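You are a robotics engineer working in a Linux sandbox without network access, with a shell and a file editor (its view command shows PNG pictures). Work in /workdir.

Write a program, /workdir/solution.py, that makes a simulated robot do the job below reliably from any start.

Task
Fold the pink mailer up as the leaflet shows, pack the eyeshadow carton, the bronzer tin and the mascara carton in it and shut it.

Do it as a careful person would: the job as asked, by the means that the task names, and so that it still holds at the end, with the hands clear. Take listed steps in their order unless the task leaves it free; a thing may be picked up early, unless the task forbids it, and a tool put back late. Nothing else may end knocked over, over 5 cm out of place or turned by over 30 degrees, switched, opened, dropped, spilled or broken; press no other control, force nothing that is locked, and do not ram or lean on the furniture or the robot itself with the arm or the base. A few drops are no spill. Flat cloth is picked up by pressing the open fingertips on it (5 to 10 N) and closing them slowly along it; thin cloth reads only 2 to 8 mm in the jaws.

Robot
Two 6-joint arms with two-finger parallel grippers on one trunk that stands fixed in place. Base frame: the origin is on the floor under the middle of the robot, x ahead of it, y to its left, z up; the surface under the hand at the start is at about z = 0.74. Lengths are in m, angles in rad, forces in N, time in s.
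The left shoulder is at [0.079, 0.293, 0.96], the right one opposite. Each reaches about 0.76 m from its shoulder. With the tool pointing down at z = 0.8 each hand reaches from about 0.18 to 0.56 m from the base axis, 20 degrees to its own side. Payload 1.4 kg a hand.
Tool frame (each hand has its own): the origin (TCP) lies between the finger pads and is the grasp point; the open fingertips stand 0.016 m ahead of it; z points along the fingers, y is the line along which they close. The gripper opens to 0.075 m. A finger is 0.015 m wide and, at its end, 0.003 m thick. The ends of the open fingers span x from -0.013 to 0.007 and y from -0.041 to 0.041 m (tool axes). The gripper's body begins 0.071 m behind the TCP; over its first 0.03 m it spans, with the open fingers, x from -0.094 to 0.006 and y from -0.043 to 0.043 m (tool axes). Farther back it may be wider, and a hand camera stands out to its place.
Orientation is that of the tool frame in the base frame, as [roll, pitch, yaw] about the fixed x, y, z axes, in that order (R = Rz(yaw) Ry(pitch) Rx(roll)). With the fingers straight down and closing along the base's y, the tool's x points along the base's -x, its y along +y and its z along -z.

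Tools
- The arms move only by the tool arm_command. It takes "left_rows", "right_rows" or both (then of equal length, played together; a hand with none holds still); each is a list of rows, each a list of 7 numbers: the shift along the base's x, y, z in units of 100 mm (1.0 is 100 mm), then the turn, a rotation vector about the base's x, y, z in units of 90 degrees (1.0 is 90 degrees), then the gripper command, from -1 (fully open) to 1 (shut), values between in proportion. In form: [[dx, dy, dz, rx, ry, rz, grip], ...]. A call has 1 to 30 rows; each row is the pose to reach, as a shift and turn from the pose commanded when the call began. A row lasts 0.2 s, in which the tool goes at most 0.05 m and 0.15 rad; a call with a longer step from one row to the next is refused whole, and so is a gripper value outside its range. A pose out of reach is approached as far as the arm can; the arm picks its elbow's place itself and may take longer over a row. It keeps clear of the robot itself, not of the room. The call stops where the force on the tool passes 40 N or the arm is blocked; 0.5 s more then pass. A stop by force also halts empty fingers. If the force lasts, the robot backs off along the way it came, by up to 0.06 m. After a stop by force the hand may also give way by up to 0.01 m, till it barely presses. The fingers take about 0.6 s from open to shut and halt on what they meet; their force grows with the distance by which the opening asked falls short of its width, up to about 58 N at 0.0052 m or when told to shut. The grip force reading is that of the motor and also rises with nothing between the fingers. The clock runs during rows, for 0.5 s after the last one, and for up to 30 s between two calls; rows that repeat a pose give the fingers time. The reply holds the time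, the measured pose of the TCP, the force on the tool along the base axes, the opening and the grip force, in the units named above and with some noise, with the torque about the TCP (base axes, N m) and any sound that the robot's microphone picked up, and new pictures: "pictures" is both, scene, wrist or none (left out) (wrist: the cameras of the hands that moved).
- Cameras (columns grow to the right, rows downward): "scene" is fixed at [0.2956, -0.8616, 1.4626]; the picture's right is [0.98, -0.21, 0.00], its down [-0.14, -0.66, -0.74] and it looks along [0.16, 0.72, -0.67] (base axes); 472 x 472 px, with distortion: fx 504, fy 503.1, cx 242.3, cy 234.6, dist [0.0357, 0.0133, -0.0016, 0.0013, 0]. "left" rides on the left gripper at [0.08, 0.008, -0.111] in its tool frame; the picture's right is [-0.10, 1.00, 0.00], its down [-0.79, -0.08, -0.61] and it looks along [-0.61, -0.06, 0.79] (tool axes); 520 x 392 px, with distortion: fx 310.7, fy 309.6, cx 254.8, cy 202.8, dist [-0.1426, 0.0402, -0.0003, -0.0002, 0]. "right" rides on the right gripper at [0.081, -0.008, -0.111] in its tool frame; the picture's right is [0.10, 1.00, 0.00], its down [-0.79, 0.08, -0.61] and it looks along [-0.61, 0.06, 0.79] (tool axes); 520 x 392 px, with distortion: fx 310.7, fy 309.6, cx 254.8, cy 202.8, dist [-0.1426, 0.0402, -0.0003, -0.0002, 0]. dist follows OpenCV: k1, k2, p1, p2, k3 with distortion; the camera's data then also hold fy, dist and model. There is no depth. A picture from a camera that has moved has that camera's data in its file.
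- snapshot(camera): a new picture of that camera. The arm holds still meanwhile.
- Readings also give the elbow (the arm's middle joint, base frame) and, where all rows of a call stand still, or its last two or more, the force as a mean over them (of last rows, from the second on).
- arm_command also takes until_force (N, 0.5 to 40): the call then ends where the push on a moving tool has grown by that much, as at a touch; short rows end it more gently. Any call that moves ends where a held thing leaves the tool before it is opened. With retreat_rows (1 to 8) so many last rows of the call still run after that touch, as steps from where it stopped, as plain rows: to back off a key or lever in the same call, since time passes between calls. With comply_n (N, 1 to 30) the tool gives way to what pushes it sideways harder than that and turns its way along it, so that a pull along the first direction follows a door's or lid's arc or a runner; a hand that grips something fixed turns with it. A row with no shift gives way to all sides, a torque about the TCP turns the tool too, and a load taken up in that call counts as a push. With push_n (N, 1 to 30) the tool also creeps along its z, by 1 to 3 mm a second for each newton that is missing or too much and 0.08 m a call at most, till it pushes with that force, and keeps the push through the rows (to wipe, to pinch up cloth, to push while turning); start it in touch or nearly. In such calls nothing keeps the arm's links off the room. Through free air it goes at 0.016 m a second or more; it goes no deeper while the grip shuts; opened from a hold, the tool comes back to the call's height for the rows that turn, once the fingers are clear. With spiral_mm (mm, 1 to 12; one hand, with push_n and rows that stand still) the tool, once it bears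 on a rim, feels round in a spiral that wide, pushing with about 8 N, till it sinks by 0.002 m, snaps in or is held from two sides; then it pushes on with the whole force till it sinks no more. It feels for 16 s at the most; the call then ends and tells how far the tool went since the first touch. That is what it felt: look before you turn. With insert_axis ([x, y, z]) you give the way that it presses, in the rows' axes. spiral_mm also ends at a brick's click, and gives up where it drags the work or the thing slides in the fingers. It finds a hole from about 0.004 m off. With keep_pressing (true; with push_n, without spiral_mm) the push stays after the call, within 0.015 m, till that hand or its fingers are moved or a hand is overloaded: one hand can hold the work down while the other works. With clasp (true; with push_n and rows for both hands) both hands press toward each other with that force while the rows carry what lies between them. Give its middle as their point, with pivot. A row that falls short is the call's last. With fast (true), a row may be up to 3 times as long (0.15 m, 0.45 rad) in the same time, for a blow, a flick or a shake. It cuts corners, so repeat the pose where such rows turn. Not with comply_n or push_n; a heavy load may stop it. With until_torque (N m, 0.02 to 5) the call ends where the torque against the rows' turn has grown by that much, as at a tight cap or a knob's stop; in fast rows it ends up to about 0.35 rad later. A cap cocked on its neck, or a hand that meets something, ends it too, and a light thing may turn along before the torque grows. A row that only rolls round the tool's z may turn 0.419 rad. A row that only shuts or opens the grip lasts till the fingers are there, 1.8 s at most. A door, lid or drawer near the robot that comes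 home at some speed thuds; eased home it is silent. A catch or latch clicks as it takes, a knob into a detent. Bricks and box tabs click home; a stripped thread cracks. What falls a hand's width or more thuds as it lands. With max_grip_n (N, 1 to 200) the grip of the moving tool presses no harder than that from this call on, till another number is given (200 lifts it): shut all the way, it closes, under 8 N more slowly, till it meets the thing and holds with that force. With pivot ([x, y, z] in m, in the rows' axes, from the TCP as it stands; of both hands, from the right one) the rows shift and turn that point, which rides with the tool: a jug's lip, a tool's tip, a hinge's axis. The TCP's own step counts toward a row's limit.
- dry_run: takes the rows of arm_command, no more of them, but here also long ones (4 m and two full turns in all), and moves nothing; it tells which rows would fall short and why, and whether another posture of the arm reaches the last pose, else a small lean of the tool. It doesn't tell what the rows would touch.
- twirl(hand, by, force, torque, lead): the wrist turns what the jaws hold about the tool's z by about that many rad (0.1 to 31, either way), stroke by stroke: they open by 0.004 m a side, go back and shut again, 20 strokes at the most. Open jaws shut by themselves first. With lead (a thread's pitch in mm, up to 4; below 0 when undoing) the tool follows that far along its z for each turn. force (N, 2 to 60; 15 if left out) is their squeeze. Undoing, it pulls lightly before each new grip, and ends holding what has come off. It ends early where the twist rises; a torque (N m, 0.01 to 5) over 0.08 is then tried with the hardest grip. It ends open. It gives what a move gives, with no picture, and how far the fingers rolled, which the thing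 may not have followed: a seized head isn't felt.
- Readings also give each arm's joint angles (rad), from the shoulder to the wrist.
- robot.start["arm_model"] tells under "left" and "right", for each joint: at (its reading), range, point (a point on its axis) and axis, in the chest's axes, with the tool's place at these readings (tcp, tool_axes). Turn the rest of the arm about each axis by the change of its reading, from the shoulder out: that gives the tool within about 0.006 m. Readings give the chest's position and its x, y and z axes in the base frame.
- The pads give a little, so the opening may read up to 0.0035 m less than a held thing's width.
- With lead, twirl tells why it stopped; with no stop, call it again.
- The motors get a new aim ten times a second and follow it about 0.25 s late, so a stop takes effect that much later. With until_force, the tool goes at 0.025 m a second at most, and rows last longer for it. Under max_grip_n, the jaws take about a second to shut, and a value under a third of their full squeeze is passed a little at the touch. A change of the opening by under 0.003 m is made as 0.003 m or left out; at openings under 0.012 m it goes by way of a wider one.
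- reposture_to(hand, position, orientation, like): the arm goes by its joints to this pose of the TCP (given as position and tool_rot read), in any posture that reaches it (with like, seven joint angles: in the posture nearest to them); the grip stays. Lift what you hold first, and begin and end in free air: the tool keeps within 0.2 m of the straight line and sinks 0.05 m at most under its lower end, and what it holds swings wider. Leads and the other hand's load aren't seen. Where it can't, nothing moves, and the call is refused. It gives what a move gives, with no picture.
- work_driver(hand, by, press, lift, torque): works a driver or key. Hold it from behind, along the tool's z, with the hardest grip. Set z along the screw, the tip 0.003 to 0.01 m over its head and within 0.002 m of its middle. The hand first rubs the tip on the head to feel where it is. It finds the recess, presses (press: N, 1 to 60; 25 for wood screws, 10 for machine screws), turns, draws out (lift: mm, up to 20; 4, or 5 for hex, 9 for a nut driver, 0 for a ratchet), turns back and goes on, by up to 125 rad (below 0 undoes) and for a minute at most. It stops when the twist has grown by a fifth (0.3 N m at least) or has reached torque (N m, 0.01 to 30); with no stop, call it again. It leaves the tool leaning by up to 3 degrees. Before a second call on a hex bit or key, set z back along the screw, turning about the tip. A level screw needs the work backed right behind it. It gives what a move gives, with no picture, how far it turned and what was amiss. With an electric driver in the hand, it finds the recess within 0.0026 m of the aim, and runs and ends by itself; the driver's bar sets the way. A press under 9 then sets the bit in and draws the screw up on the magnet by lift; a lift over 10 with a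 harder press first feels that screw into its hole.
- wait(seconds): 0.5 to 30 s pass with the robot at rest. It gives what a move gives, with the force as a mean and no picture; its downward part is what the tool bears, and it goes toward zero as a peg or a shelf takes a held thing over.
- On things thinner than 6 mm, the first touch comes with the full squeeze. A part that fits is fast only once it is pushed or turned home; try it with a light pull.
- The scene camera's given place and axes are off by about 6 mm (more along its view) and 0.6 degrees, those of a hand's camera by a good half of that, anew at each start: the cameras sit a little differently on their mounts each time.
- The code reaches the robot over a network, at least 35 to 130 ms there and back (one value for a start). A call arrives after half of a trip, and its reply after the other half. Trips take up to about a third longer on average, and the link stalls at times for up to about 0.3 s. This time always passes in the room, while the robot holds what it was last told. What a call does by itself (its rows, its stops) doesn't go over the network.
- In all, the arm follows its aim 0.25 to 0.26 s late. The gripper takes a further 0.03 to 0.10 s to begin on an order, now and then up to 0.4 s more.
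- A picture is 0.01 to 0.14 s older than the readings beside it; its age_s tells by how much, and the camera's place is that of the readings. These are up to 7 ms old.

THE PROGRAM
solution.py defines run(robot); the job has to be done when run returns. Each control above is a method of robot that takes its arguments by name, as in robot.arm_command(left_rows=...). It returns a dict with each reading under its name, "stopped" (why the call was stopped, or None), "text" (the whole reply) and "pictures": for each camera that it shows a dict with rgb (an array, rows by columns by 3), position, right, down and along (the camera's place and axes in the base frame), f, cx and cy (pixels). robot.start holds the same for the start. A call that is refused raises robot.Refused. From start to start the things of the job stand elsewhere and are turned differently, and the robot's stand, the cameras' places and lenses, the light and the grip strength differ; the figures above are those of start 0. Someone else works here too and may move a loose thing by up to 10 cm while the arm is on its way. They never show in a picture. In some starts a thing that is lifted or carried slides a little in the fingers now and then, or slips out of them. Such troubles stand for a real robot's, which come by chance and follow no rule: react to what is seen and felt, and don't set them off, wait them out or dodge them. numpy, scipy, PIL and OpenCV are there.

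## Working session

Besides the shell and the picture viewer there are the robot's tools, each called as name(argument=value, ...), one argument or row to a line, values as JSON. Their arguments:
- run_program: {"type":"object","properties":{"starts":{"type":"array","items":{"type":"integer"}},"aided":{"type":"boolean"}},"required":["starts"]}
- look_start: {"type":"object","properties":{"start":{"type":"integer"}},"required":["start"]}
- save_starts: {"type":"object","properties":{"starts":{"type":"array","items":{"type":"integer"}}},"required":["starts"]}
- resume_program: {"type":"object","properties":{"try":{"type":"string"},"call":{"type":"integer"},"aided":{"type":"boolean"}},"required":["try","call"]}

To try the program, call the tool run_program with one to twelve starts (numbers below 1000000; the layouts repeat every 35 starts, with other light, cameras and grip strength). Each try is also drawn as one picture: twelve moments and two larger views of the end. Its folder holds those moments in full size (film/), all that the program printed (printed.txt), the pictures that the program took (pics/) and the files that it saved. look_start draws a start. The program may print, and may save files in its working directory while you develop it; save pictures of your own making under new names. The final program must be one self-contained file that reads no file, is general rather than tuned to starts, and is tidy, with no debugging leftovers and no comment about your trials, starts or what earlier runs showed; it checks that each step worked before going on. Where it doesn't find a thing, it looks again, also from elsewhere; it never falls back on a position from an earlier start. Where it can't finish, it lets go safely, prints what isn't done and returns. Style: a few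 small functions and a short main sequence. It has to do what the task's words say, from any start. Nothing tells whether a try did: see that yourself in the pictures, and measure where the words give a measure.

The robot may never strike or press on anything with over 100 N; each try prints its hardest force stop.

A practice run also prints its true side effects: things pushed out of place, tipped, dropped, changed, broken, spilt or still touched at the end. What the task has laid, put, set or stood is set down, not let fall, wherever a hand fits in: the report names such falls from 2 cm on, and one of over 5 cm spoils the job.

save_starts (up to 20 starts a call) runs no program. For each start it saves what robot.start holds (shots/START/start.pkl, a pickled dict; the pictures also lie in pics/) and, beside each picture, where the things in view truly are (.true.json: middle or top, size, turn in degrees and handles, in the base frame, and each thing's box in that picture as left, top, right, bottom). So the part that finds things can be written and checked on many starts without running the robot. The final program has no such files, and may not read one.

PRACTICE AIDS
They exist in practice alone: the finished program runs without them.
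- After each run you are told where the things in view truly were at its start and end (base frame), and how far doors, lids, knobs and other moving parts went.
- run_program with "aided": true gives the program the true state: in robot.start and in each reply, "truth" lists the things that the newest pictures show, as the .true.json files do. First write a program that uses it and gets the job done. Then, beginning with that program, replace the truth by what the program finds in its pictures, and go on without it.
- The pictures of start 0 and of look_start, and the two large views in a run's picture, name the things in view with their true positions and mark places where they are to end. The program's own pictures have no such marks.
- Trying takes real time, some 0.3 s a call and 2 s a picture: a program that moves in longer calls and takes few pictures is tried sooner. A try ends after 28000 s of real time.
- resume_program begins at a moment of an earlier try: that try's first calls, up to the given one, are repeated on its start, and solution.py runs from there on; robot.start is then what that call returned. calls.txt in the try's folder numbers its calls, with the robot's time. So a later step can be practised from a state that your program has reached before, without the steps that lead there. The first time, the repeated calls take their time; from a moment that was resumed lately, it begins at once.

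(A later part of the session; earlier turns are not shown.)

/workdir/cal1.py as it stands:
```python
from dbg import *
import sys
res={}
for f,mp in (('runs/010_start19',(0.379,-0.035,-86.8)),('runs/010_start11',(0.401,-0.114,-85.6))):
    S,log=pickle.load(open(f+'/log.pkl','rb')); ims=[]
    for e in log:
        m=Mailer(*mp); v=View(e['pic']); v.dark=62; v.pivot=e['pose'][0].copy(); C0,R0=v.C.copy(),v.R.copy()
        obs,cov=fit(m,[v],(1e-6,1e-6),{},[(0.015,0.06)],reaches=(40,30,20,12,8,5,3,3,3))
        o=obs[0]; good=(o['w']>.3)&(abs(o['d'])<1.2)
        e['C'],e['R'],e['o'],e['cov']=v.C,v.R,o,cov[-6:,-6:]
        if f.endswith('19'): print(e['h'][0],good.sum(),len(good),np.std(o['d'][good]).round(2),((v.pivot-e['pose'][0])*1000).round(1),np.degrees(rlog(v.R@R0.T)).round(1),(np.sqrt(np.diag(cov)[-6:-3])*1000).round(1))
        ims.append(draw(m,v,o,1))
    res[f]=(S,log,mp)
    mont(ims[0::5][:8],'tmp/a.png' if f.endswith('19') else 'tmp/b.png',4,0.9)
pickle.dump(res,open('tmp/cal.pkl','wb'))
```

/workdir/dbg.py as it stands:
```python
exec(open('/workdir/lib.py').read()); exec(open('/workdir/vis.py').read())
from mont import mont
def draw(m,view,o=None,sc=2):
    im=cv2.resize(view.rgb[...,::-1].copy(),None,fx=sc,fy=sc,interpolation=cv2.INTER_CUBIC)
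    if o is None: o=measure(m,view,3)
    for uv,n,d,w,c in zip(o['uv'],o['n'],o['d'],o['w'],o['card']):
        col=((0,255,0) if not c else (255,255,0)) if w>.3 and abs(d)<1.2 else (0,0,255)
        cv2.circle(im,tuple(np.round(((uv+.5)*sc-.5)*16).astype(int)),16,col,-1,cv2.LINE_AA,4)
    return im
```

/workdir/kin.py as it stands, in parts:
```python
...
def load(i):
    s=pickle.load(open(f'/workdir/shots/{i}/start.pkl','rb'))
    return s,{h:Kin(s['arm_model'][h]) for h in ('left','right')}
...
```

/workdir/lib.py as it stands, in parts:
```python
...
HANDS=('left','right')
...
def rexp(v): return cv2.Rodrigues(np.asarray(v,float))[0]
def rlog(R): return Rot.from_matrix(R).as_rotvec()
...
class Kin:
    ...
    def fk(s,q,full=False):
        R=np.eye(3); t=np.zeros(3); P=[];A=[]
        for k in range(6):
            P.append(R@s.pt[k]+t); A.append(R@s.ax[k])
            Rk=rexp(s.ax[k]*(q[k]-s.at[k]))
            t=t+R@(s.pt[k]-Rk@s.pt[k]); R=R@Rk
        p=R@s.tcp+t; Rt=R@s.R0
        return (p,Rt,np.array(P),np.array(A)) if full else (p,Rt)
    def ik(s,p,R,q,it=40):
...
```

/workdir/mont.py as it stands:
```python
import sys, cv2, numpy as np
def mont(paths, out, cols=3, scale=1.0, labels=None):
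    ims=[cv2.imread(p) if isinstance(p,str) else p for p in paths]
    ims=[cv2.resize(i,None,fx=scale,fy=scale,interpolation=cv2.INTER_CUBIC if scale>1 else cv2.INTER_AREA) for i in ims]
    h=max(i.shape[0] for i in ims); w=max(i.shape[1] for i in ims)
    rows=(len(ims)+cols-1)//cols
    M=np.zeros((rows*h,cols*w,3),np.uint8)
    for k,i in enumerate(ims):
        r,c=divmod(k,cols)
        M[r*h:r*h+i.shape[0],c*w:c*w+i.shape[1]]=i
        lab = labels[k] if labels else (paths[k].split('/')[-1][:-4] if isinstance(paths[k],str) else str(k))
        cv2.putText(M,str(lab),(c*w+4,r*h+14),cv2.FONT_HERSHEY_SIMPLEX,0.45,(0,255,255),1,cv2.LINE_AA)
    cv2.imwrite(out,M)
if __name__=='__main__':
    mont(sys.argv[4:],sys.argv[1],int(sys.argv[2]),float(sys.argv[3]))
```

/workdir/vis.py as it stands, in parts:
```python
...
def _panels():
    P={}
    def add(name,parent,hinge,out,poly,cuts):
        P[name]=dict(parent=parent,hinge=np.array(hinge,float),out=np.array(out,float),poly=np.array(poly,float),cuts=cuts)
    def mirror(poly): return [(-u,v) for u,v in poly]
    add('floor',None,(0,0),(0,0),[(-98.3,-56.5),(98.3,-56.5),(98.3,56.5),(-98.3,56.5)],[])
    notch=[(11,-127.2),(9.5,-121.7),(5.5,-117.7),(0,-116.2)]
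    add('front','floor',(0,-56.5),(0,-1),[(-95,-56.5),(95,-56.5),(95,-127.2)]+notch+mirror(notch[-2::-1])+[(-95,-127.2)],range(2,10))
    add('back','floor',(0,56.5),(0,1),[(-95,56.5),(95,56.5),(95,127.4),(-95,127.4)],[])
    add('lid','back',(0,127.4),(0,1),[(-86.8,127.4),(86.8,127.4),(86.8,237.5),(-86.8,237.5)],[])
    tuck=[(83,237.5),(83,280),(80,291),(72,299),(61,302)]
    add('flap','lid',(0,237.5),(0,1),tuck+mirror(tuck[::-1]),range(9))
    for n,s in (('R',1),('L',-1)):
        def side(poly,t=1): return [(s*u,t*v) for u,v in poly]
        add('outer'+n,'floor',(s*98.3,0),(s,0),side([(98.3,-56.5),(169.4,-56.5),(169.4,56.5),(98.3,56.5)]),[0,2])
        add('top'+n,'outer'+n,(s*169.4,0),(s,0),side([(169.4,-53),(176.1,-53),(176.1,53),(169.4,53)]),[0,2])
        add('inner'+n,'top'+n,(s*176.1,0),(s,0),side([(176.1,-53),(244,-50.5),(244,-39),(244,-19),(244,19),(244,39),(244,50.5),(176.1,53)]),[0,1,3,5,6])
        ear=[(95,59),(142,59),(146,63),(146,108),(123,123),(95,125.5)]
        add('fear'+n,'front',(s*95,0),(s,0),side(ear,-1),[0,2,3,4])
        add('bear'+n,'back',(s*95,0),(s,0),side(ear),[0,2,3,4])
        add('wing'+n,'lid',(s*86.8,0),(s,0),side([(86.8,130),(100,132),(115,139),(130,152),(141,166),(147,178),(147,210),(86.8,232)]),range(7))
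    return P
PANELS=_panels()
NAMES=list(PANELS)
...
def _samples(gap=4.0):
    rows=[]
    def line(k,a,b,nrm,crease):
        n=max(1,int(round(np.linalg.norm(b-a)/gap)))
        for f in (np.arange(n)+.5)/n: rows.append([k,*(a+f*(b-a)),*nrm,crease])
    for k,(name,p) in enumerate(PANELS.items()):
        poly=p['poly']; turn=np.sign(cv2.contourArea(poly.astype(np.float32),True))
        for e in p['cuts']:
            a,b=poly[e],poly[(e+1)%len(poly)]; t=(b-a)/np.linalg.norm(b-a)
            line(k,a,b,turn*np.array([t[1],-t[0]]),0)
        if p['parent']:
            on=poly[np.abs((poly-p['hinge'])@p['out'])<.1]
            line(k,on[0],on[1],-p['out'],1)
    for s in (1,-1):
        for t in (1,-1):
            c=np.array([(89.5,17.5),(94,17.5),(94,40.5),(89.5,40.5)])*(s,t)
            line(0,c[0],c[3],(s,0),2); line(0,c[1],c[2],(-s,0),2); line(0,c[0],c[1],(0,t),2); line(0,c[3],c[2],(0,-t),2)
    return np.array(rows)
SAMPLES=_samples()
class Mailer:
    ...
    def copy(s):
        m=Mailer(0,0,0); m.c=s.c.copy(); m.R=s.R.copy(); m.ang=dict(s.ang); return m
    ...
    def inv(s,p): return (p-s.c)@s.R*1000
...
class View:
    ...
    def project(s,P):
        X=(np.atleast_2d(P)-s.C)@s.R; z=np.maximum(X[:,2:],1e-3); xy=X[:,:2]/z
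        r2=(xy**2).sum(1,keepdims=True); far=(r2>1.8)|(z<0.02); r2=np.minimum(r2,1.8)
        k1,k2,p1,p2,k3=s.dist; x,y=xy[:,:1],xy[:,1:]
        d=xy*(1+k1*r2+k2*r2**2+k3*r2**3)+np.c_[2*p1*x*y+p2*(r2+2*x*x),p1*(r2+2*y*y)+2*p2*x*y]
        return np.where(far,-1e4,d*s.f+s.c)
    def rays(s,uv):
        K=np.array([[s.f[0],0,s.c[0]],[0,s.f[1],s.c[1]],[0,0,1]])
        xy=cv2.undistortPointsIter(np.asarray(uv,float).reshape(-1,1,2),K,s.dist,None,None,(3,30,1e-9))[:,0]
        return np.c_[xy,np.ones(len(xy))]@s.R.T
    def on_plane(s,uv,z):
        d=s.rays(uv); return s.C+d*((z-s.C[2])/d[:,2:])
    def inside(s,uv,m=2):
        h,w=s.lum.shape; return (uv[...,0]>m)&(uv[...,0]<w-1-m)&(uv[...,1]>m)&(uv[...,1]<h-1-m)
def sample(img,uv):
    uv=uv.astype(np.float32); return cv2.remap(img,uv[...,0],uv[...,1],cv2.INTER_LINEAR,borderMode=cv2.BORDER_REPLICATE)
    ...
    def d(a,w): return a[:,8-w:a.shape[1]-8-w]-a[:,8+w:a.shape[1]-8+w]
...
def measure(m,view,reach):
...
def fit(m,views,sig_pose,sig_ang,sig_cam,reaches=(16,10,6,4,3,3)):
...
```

View /workdir/tmp/a.png

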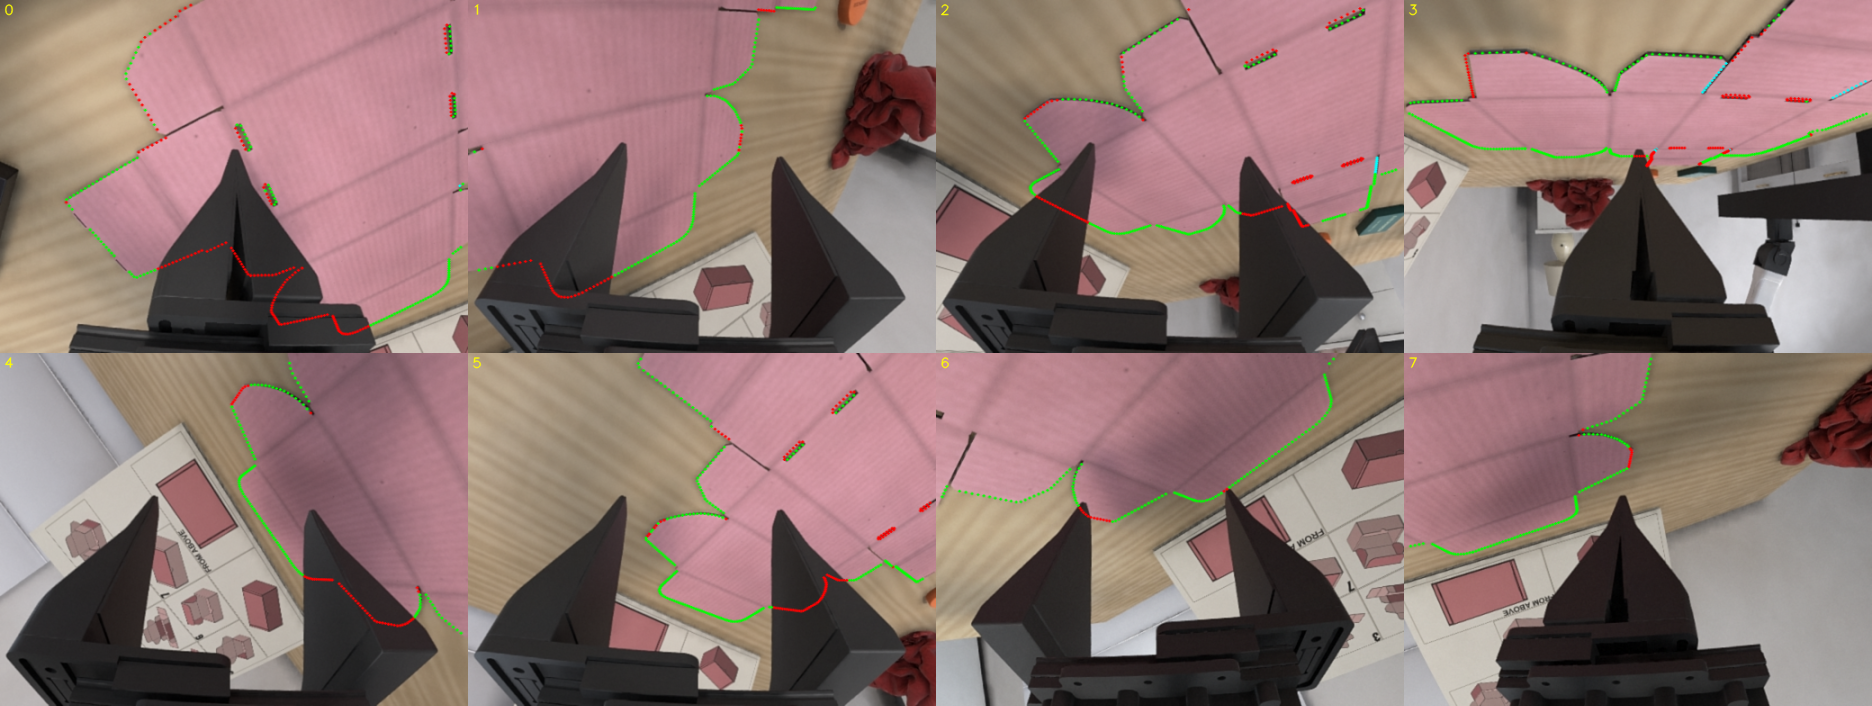

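```bash
cd /workdir; cat > cal2.py <<'EOF'
from dbg import *
res=pickle.load(open('tmp/cal.pkl','rb'))
s=3.2
X,Y=np.meshgrid(np.arange(-10,256,1/s),np.arange(312,-135,-1/s))
acc=np.zeros(X.shape+(3,));W=np.zeros(X.shape); D=[[] for _ in SAMPLES]
for f,(S,log,mp) in res.items():
    m=Mailer(*mp)
    for e in log:
        v=View(e['pic']); v.C,v.R=e['C'],e['R']
        dark=cv2.dilate(cv2.morphologyEx((v.lum<66).astype(np.uint8),cv2.MORPH_OPEN,np.ones((7,7))),np.ones((9,9))).astype(np.float32)
        for sg in (1,-1):
            P=m.c+np.stack([sg*X,Y,0*X+3],-1).reshape(-1,3)@m.R.T/1000
            uv=v.project(P).reshape(*X.shape,2); d=v.C-P; r=np.linalg.norm(d,axis=1)
            w=(v.inside(uv)*(sample(dark,uv)<.1))*((d[:,2]/r**3)**2).reshape(X.shape)
            acc+=sample(v.rgb[...,::-1].astype(np.float32),uv)*w[...,None]; W+=w
im=(acc/np.maximum(W,1e-9)[...,None]).astype(np.uint8).copy()
def px(p): return tuple(np.round([(p[0]+10)*s*16,(312-p[1])*s*16]).astype(int))
for p in PANELS.values():
    for a in p['poly']: cv2.circle(im,px(a),24,(0,255,0),-1,cv2.LINE_AA,4)
for x in range(0,256,10):
    for y in range(-130,311,10): cv2.circle(im,px((x,y)),8 if (x%50 or y%50) else 30,(255,0,0),-1,cv2.LINE_AA,4)
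cv2.imwrite('tmp/a.png',im)
# per-edge residuals in mm
import collections
acc=collections.defaultdict(list)
for f,(S,log,mp) in res.items():
    m=Mailer(*mp)
    for e in log:
        v=View(e['pic']); v.C,v.R=e['C'],e['R']; v.dark=62; o=measure(m,v,6); g=o['w']>.5
        Q=m.inv(v.on_plane(o['uv'][g]+o['n'][g]*o['d'][g,None],0.743)); P=m.inv(o['P'][g])
        for p,q in zip(P,Q):
            if np.linalg.norm(m.p(*p)-v.C)>.3: continue
            i=np.argmin(np.abs(SAMPLES[:,1:3]-p[:2]).sum(1)); n=SAMPLES[i,3:5]
            acc[(NAMES[int(SAMPLES[i,0])].rstrip('LR'),round(n[0]*np.sign(p[0]),2)+0.,round(n[1],2)+0.)].append((q-p)[:2]@n)
print('; '.join(f"{k[0]}({k[1]},{k[2]}) {np.median(acc[k]):.1f}" for k in sorted(acc)))
EOF
python3 cal2.py
```

```text
bear(0.0,-1.0) 0.2; bear(0.09,1.0) 0.1; bear(0.55,0.84) 0.4; bear(1.0,0.0) 0.3; fear(0.09,-1.0) -0.2; fear(0.55,-0.84) 0.1; fear(1.0,0.0) 0.2; flap(0.0,1.0) 0.3; flap(0.26,0.96) 1.2; flap(0.71,0.71) -0.0; flap(0.96,0.26) -0.5; flap(1.0,0.0) -0.2; floor(-1.0,0.0) 1.5; floor(0.0,-1.0) 1.0; floor(0.0,1.0) 0.7; floor(1.0,0.0) -0.1; front(-0.96,-0.26) 0.4; front(-0.71,-0.71) 0.2; front(-0.26,-0.96) 0.1; front(0.0,-1.0) -0.1; inner(0.04,-1.0) 0.2; inner(0.04,1.0) 0.2; inner(1.0,0.0) -0.1; outer(0.0,-1.0) 1.3; outer(0.0,1.0) 1.1; top(0.0,-1.0) 0.5; top(0.0,1.0) 0.2; wing(0.15,-0.99) 0.8; wing(0.34,0.94) -0.5; wing(0.42,-0.91) 0.5; wing(0.65,-0.76) -0.0; wing(0.79,-0.62) 0.0; wing(0.89,-0.45) 1.1; wing(1.0,0.0) 1.4
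```

View /workdir/tmp/a.png

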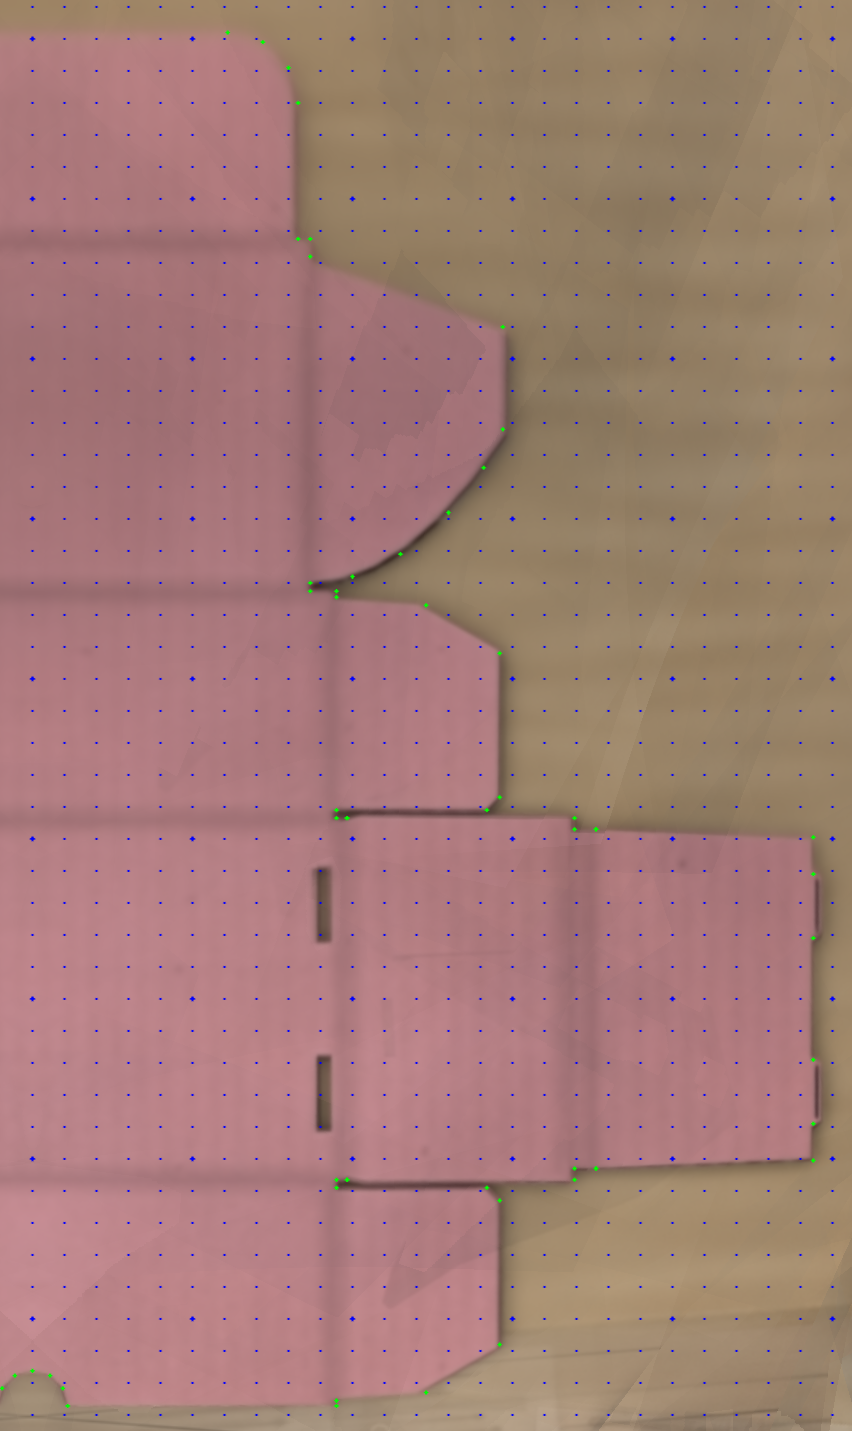

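```bash
cd /workdir; python3 - <<'EOF'
s=open('vis.py').read()
s=s.replace("[(98.3,-56.5),(169.4,-56.5),(169.4,56.5),(98.3,56.5)]","[(98.3,-57.6),(169.4,-57.6),(169.4,57.6),(98.3,57.6)]")
s=s.replace("[(89.5,17.5),(94,17.5),(94,40.5),(89.5,40.5)]","[(89.3,18.3),(92.7,18.3),(92.7,39.7),(89.3,39.7)]")
s=s.replace("[(86.8,130),(100,132),(115,139),(130,152),(141,166),(147,178),(147,210),(86.8,232)]","[(86.8,129.3),(100,131.2),(115,138.8),(130,152),(141.3,165.8),(148.3,177.5),(148.3,209.5),(86.8,231)]")
s=s.replace("[(83,237.5),(83,280),(80,291),(72,299),(61,302)]","[(82.7,237),(82.7,282),(79.3,292),(72,299.6),(63,302.3)]").replace("237.5","237")
s=s.replace("(146,63),(146,108)","(146.2,63),(146.2,108.2)")
open('vis.py','w').write(s)
EOF
python3 cal1.py > /dev/null; cat > cal3.py <<'EOF'
from dbg import *
from scipy.optimize import least_squares
res=pickle.load(open('tmp/cal.pkl','rb'))
def grav(k,q):
    p,R,P,A=k.fk(q,True); wrist=p+R@[-0.04,0,-0.11]
    pts=[(P[1]+P[2])/2,(P[2]+P[3])/2,P[3],P[4],wrist]; ms=[1.2,0.9,0.4,0.4,0.8]; first=[1,2,2,3,5]
    return np.array([sum(m*A[j]@np.cross(c-P[j],[0,0,-9.81]) for c,m,f in zip(pts,ms,first) if j<=f) for j in range(6)])
for f,(S,log,mp) in res.items():
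  for h in HANDS:
    k=Kin(S['arm_model'][h],np.array([0,0,.96])); L=[e for e in log if e['h']==h]
    for e in L:
        e['q']=k.ik(*e['pose'],e['q'])[0]; e['g']=grav(k,e['q']); v=View(e['pic']); p,R=e['pose']; e['mc']=R.T@(v.C-p); e['mR']=R.T@v.R
        e['tp']=e['C']-e['R']@e['mR'].T@e['mc']
    def resid(x,use,raw=False):
        out=[]
        for e in L:
            q=e['q']+x[:6]+use[0]*x[12:18]*e['g']+use[1]*x[18:24]*np.sign(e['slack'])+use[3]*x[30:36]*np.tanh(e['g']*20)
            p,R=k.fk(q)
            Rb=rexp(use[2]*x[27:30]); p=k.pt[0]+Rb@(p-k.pt[0])+use[2]*x[24:27]; R=Rb@R
            r=np.r_[e['tp']-(p+R@x[6:9]),rlog(e['R']@(R@rexp(x[9:12])@e['mR']).T)]
            if raw: out.append(r); continue
            W=np.linalg.cholesky(np.linalg.inv(e['cov']+np.diag([.0005]*3+[.002]*3)**2)); out.append(W.T@r)
        if raw: return np.array(out)
        return np.r_[np.concatenate(out),x/np.r_[[.04]*6,[.003]*3,[.008]*3,[.02]*6,[.01]*6,[.004]*3,[.01]*3,[.02]*6]]
    print(f,h)
    for use in ((0,0,0,0),(1,0,0,0),(1,1,0,0),(1,1,1,0),(1,1,1,1)):
        r=least_squares(resid,np.zeros(36),args=(use,),loss='soft_l1',x_scale=.01); E=resid(r.x,use,True)
        print(use,round(r.cost),(np.median(abs(E[:,:3]),0)*1480).round(1),(np.degrees(np.median(abs(E[:,3:]),0))*1.48).round(2))
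    x=r.x; print(' off',np.degrees(x[:6]).round(2),'mount',(x[6:9]*1000).round(1),np.degrees(x[9:12]).round(2),'\n comp',np.degrees(x[12:18]).round(2),'back',np.degrees(x[18:24]).round(2),'base',(x[24:27]*1000).round(1),np.degrees(x[27:30]).round(2),'gback',np.degrees(x[30:36]).round(2))
print(np.array([e['g'] for e in L]).mean(0).round(2),np.array([e['g'] for e in L]).std(0).round(2))
EOF
time python3 cal3.py
```

```text
runs/010_start19 left
(0, 0, 0, 0) 217 [2.4 2.9 1.1] [0.26 0.17 0.22]
(1, 0, 0, 0) 182 [1.3 2.8 1.3] [0.27 0.22 0.19]
(1, 1, 0, 0) 142 [1.8 2.3 1.3] [0.24 0.2  0.21]
(1, 1, 1, 0) 56 [0.9 0.9 0.8] [0.25 0.14 0.19]
(1, 1, 1, 1) 54 [0.8 0.8 0.9] [0.27 0.15 0.19]
 off [-0.53  0.4  -0.83  2.92 -0.66 -4.1 ] mount [-3.   5.1 -3. ] [-0.3   0.1   0.03] 
 comp [ 0.    0.04  0.11  0.58 -0.    0.01] back [-0.18 -0.05 -0.   -0.02 -0.07 -0.02] base [ 7.5 -4.7 -6.2] [ 0.14 -1.14  0.03] gback [-0.    0.1  -0.2   0.09  0.17 -0.05]
runs/010_start19 right
(0, 0, 0, 0) 300 [3.3 5.  2. ] [0.24 0.2  0.2 ]
(1, 0, 0, 0) 275 [2.4 3.7 2.1] [0.29 0.22 0.2 ]
(1, 1, 0, 0) 217 [2.1 2.  2. ] [0.31 0.22 0.2 ]
(1, 1, 1, 0) 99 [0.7 0.6 0.9] [0.16 0.14 0.08]
(1, 1, 1, 1) 98 [0.8 0.6 0.8] [0.2  0.12 0.08]
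 off [-0.02 -0.25  0.36  3.01 -0.5  -1.34] mount [-5.3 -1.2  8.8] [ 0.11 -0.14 -0.03] 
 comp [ 0.    0.06 -0.08  0.51  0.79  0.01] back [-0.2  -0.07 -0.05  0.04 -0.04 -0.01] base [13.   2.3 -6.5] [-0.28 -1.01 -0.  ] gback [ 0.   -0.06  0.09  0.11  0.1   0.1 ]
runs/010_start11 left
(0, 0, 0, 0) 356 [2.9 4.1 1.4] [0.28 0.63 0.33]
(1, 0, 0, 0) 300 [2.3 3.2 1.2] [0.36 0.55 0.25]
(1, 1, 0, 0) 293 [2.1 2.5 1.3] [0.3  0.58 0.21]
(1, 1, 1, 0) 94 [1.  0.5 0.8] [0.14 0.18 0.13]
(1, 1, 1, 1) 91 [1.  0.4 0.8] [0.16 0.23 0.13]
 off [-0.47 -0.67 -0.23 -4.07 -1.22  5.3 ] mount [-4.4  0.3  2. ] [-0.06 -0.33 -0.09] 
 comp [-0.    0.08  0.05  0.39  0.42  0.01] back [-0.16 -0.03 -0.03 -0.02 -0.03  0.03] base [-18.3   1.5  -1.4] [ 0.45 -0.78  0.03] gback [-0.   -0.16 -0.06  0.2   0.08  0.11]
runs/010_start11 right
(0, 0, 0, 0) 154 [0.9 1.2 1. ] [0.32 0.22 0.24]
(1, 0, 0, 0) 129 [0.6 1.5 1.1] [0.39 0.3  0.27]
(1, 1, 0, 0) 97 [0.6 0.9 1.4] [0.43 0.31 0.17]
(1, 1, 1, 0) 41 [0.5 0.6 0.7] [0.15 0.15 0.08]
(1, 1, 1, 1) 36 [0.5 0.5 0.7] [0.13 0.11 0.07]
 off [-0.4   0.26  0.4  -1.56 -1.4  -0.32] mount [-3.3 -1.6 -1.2] [-0.02  0.05  0.01] 
 comp [-0.    0.05  0.03  0.47  0.75  0.01] back [-0.17 -0.05 -0.03 -0.02 -0.06 -0.03] base [-2.8  0.8 -1.9] [-0.16 -1.54 -0.03] gback [0.   0.06 0.1  0.15 0.1  0.13]
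[0.   9.18 4.79 0.33 0.01 0.  ] [0.   1.96 0.41 0.3  0.15 0.01]
real	1m27.228s
user	1m17.490s
sys	0m0.197s
```

```bash
cd /workdir
cat > top.py <<'EOF'
from dbg import *
ims=[]
X,Y=np.meshgrid(np.arange(1.0,0.1,-0.005),np.arange(0.7,-0.7,-0.005),indexing='ij')
for i in range(35):
    S=pickle.load(open(f'shots/{i}/start.pkl','rb')); S=S.get('pictures',S)
    out=np.zeros(X.shape+(3,),np.uint8)
    for c in ('left','right','scene'):
        v=View(S[c]); uv=v.project(np.stack([X,Y,0*X+.74],-1).reshape(-1,3)).reshape(*X.shape,2)
        im=sample(v.rgb[...,::-1].copy(),uv); ok=v.inside(uv)&((im.mean(2)>70)|(out.sum(2)==0))
        out[ok]=im[ok]
    for x in (0.3,0.5,0.7): cv2.line(out,(0,int((1-x)*200)),(279,int((1-x)*200)),(255,255,0),1)
    cv2.line(out,(140,0),(140,179),(255,255,0),1)
    ims.append(out)
mont(ims,'tmp/a.png',6,1.1)
EOF
python3 top.py
```

```text
(no output)
```

View /workdir/tmp/a.png

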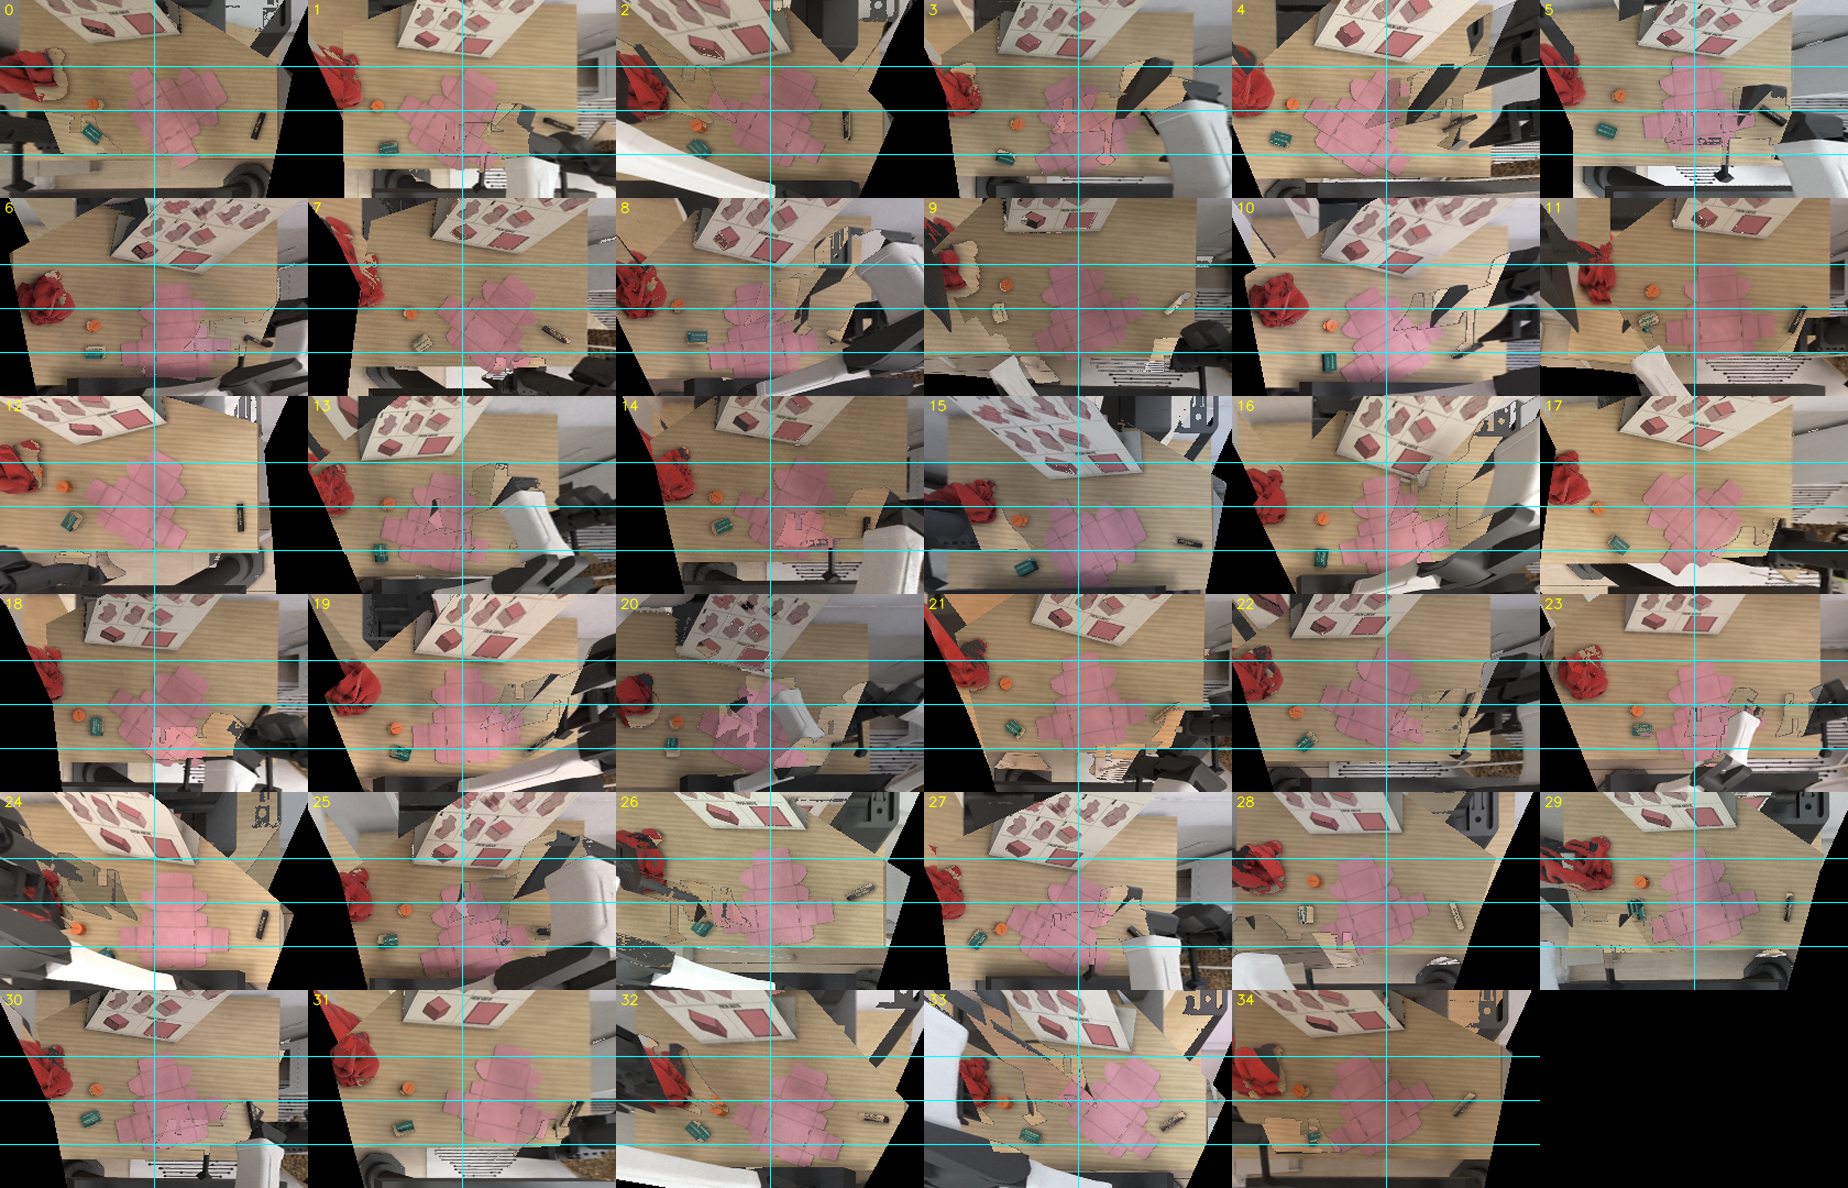

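```bash
cd /workdir
cat > tips.py <<'EOF'
from dbg import *
def find_tip(lum,guess):
    x0,y0=int(guess[0])-30,int(guess[1])-30; w=lum[y0:y0+60,x0:x0+60]
    lo,hi=np.percentile(w,4),np.percentile(w,60)
    n,lab,st,_=cv2.connectedComponentsWithStats((w<(lo+hi)/2).astype(np.uint8))
    if n<2: return None
    k=1+np.argmax(st[1:,4]); top=st[k,1]
    if top<4 or top>50 or hi<lo*1.6: return None
    cx=int(np.mean(np.nonzero(lab[top]==k)))
    a=w[top-3:top+8,max(cx-10,0):cx+11]; bg=np.median(a[:2]); fg=np.percentile(a,5)
    cov=np.clip((bg-a)/(bg-fg),0,1); cov[cov<.15]=0; width=cov.sum(1)
    y=np.interp(3,np.maximum.accumulate(width),np.arange(len(width)))
    xs=(cov*np.arange(a.shape[1])).sum(1)/np.maximum(width,1e-6)
    return np.array([x0+max(cx-10,0)+np.interp(y+1,np.arange(len(width)),xs),y0+top-3+y])
if __name__=='__main__':
  acc={h:[] for h in HANDS}; ims=[]
  for i in range(35):
    S=pickle.load(open(f'shots/{i}/start.pkl','rb')); PS=S.get('pictures',S)
    for h in HANDS:
        v=View(PS[h]); p=np.array(S[h+'_position']); R=Rot.from_euler('xyz',S[h+'_tool_rot']).as_matrix()
        v.C=R.T@(v.C-p); v.R=R.T@v.R
        g=v.project(np.array([[.004,-.039,.016],[.004,.039,.016]])); t=[find_tip(v.lum,x) for x in g]
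        if i<2: print(h,v.C.round(4),v.f,v.c,g.round(1))
        if all(x is not None for x in t):
            acc[h].append(v.on_plane(np.array(t),0.016).ravel()*1000)
            if i<8:
                for x in t:
                    im=cv2.resize(v.rgb[int(x[1])-10:int(x[1])+20,int(x[0])-15:int(x[0])+15,::-1],None,fx=4,fy=4); cv2.circle(im,(int((15.5+x[0]%1)*4),int((10.5+x[1]%1)*4)),1,(0,255,0),-1); ims.append(im)
  for h in HANDS:
    a=np.array(acc[h]); print(h,len(a),np.median(a,0).round(1),(np.median(abs(a-np.median(a,0)),0)*1.48).round(1),np.median(a[:,4]-a[:,1]).round(1))
  mont(ims,'tmp/a.png',12,1)
  res=pickle.load(open('tmp/cal.pkl','rb'))
  for f,(S,log,mp) in res.items():
    for h in HANDS:
        T=[]
        for e in log:
            if e['h']==h and e['w']>.07:
                v=View(e['pic']); p,R=e['pose']; v.C=R.T@(v.C-p); v.R=R.T@v.R
                g=v.project(np.array([[.004,-.039,.016],[.004,.039,.016]])); t=[find_tip(v.lum,x) for x in g]
                if all(x is not None for x in t): T.append(np.ravel(t))
        T=np.array(T); t=np.median(T,0).reshape(2,2); d=v.rays(t)
        A=np.zeros((6,5)); A[:3,:3]=A[3:,:3]=-np.eye(3); A[:3,3]=d[0]; A[3:,4]=d[1]
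        x=np.linalg.lstsq(A,np.r_[[.004,-.039,.016]-v.C,[.004,.039,.016]-v.C],rcond=None)[0]
        print(f,h,len(T),(np.median(abs(T-t.ravel()),0)*1.48).round(2),'cam shift',(-x[:3]*1000).round(1))
EOF
python3 tips.py
```

```text
left [ 0.0801  0.0078 -0.1116] [310.7 309.6] [254.8 202.8] [[174.  172.8]
 [335.4 159.3]]
right [ 0.0803 -0.0086 -0.1112] [310.7 309.6] [254.8 202.8] [[174.8 160. ]
 [336.4 173.6]]
left [ 0.08    0.0082 -0.1116] [310.7 309.6] [254.8 202.8] [[173.6 172.9]
 [335.  159.2]]
right [ 0.0794 -0.0082 -0.1112] [310.7 309.6] [254.8 202.8] [[174.2 158.5]
 [336.4 172.1]]
left 33 [  5.6 -39.9  16.    5.9  40.   16. ] [2.2 2.1 0.  2.1 1.9 0. ] 80.1
right 35 [  6.3 -40.6  16.    6.5  39.2  16. ] [2.4 3.  0.  2.  3.1 0. ] 79.8
runs/010_start19 left 17 [0.09 0.03 0.19 0.03] cam shift [-4.6  5.8 -1.1]
runs/010_start19 right 17 [0.45 0.07 0.17 0.07] cam shift [-7.7 -1.8 10.4]
runs/010_start11 left 15 [0.23 0.15 0.19 0.16] cam shift [-5.8 -0.3  3.6]
runs/010_start11 right 16 [0.2  0.1  0.12 0.06] cam shift [-5.5 -2.8  0.6]
```

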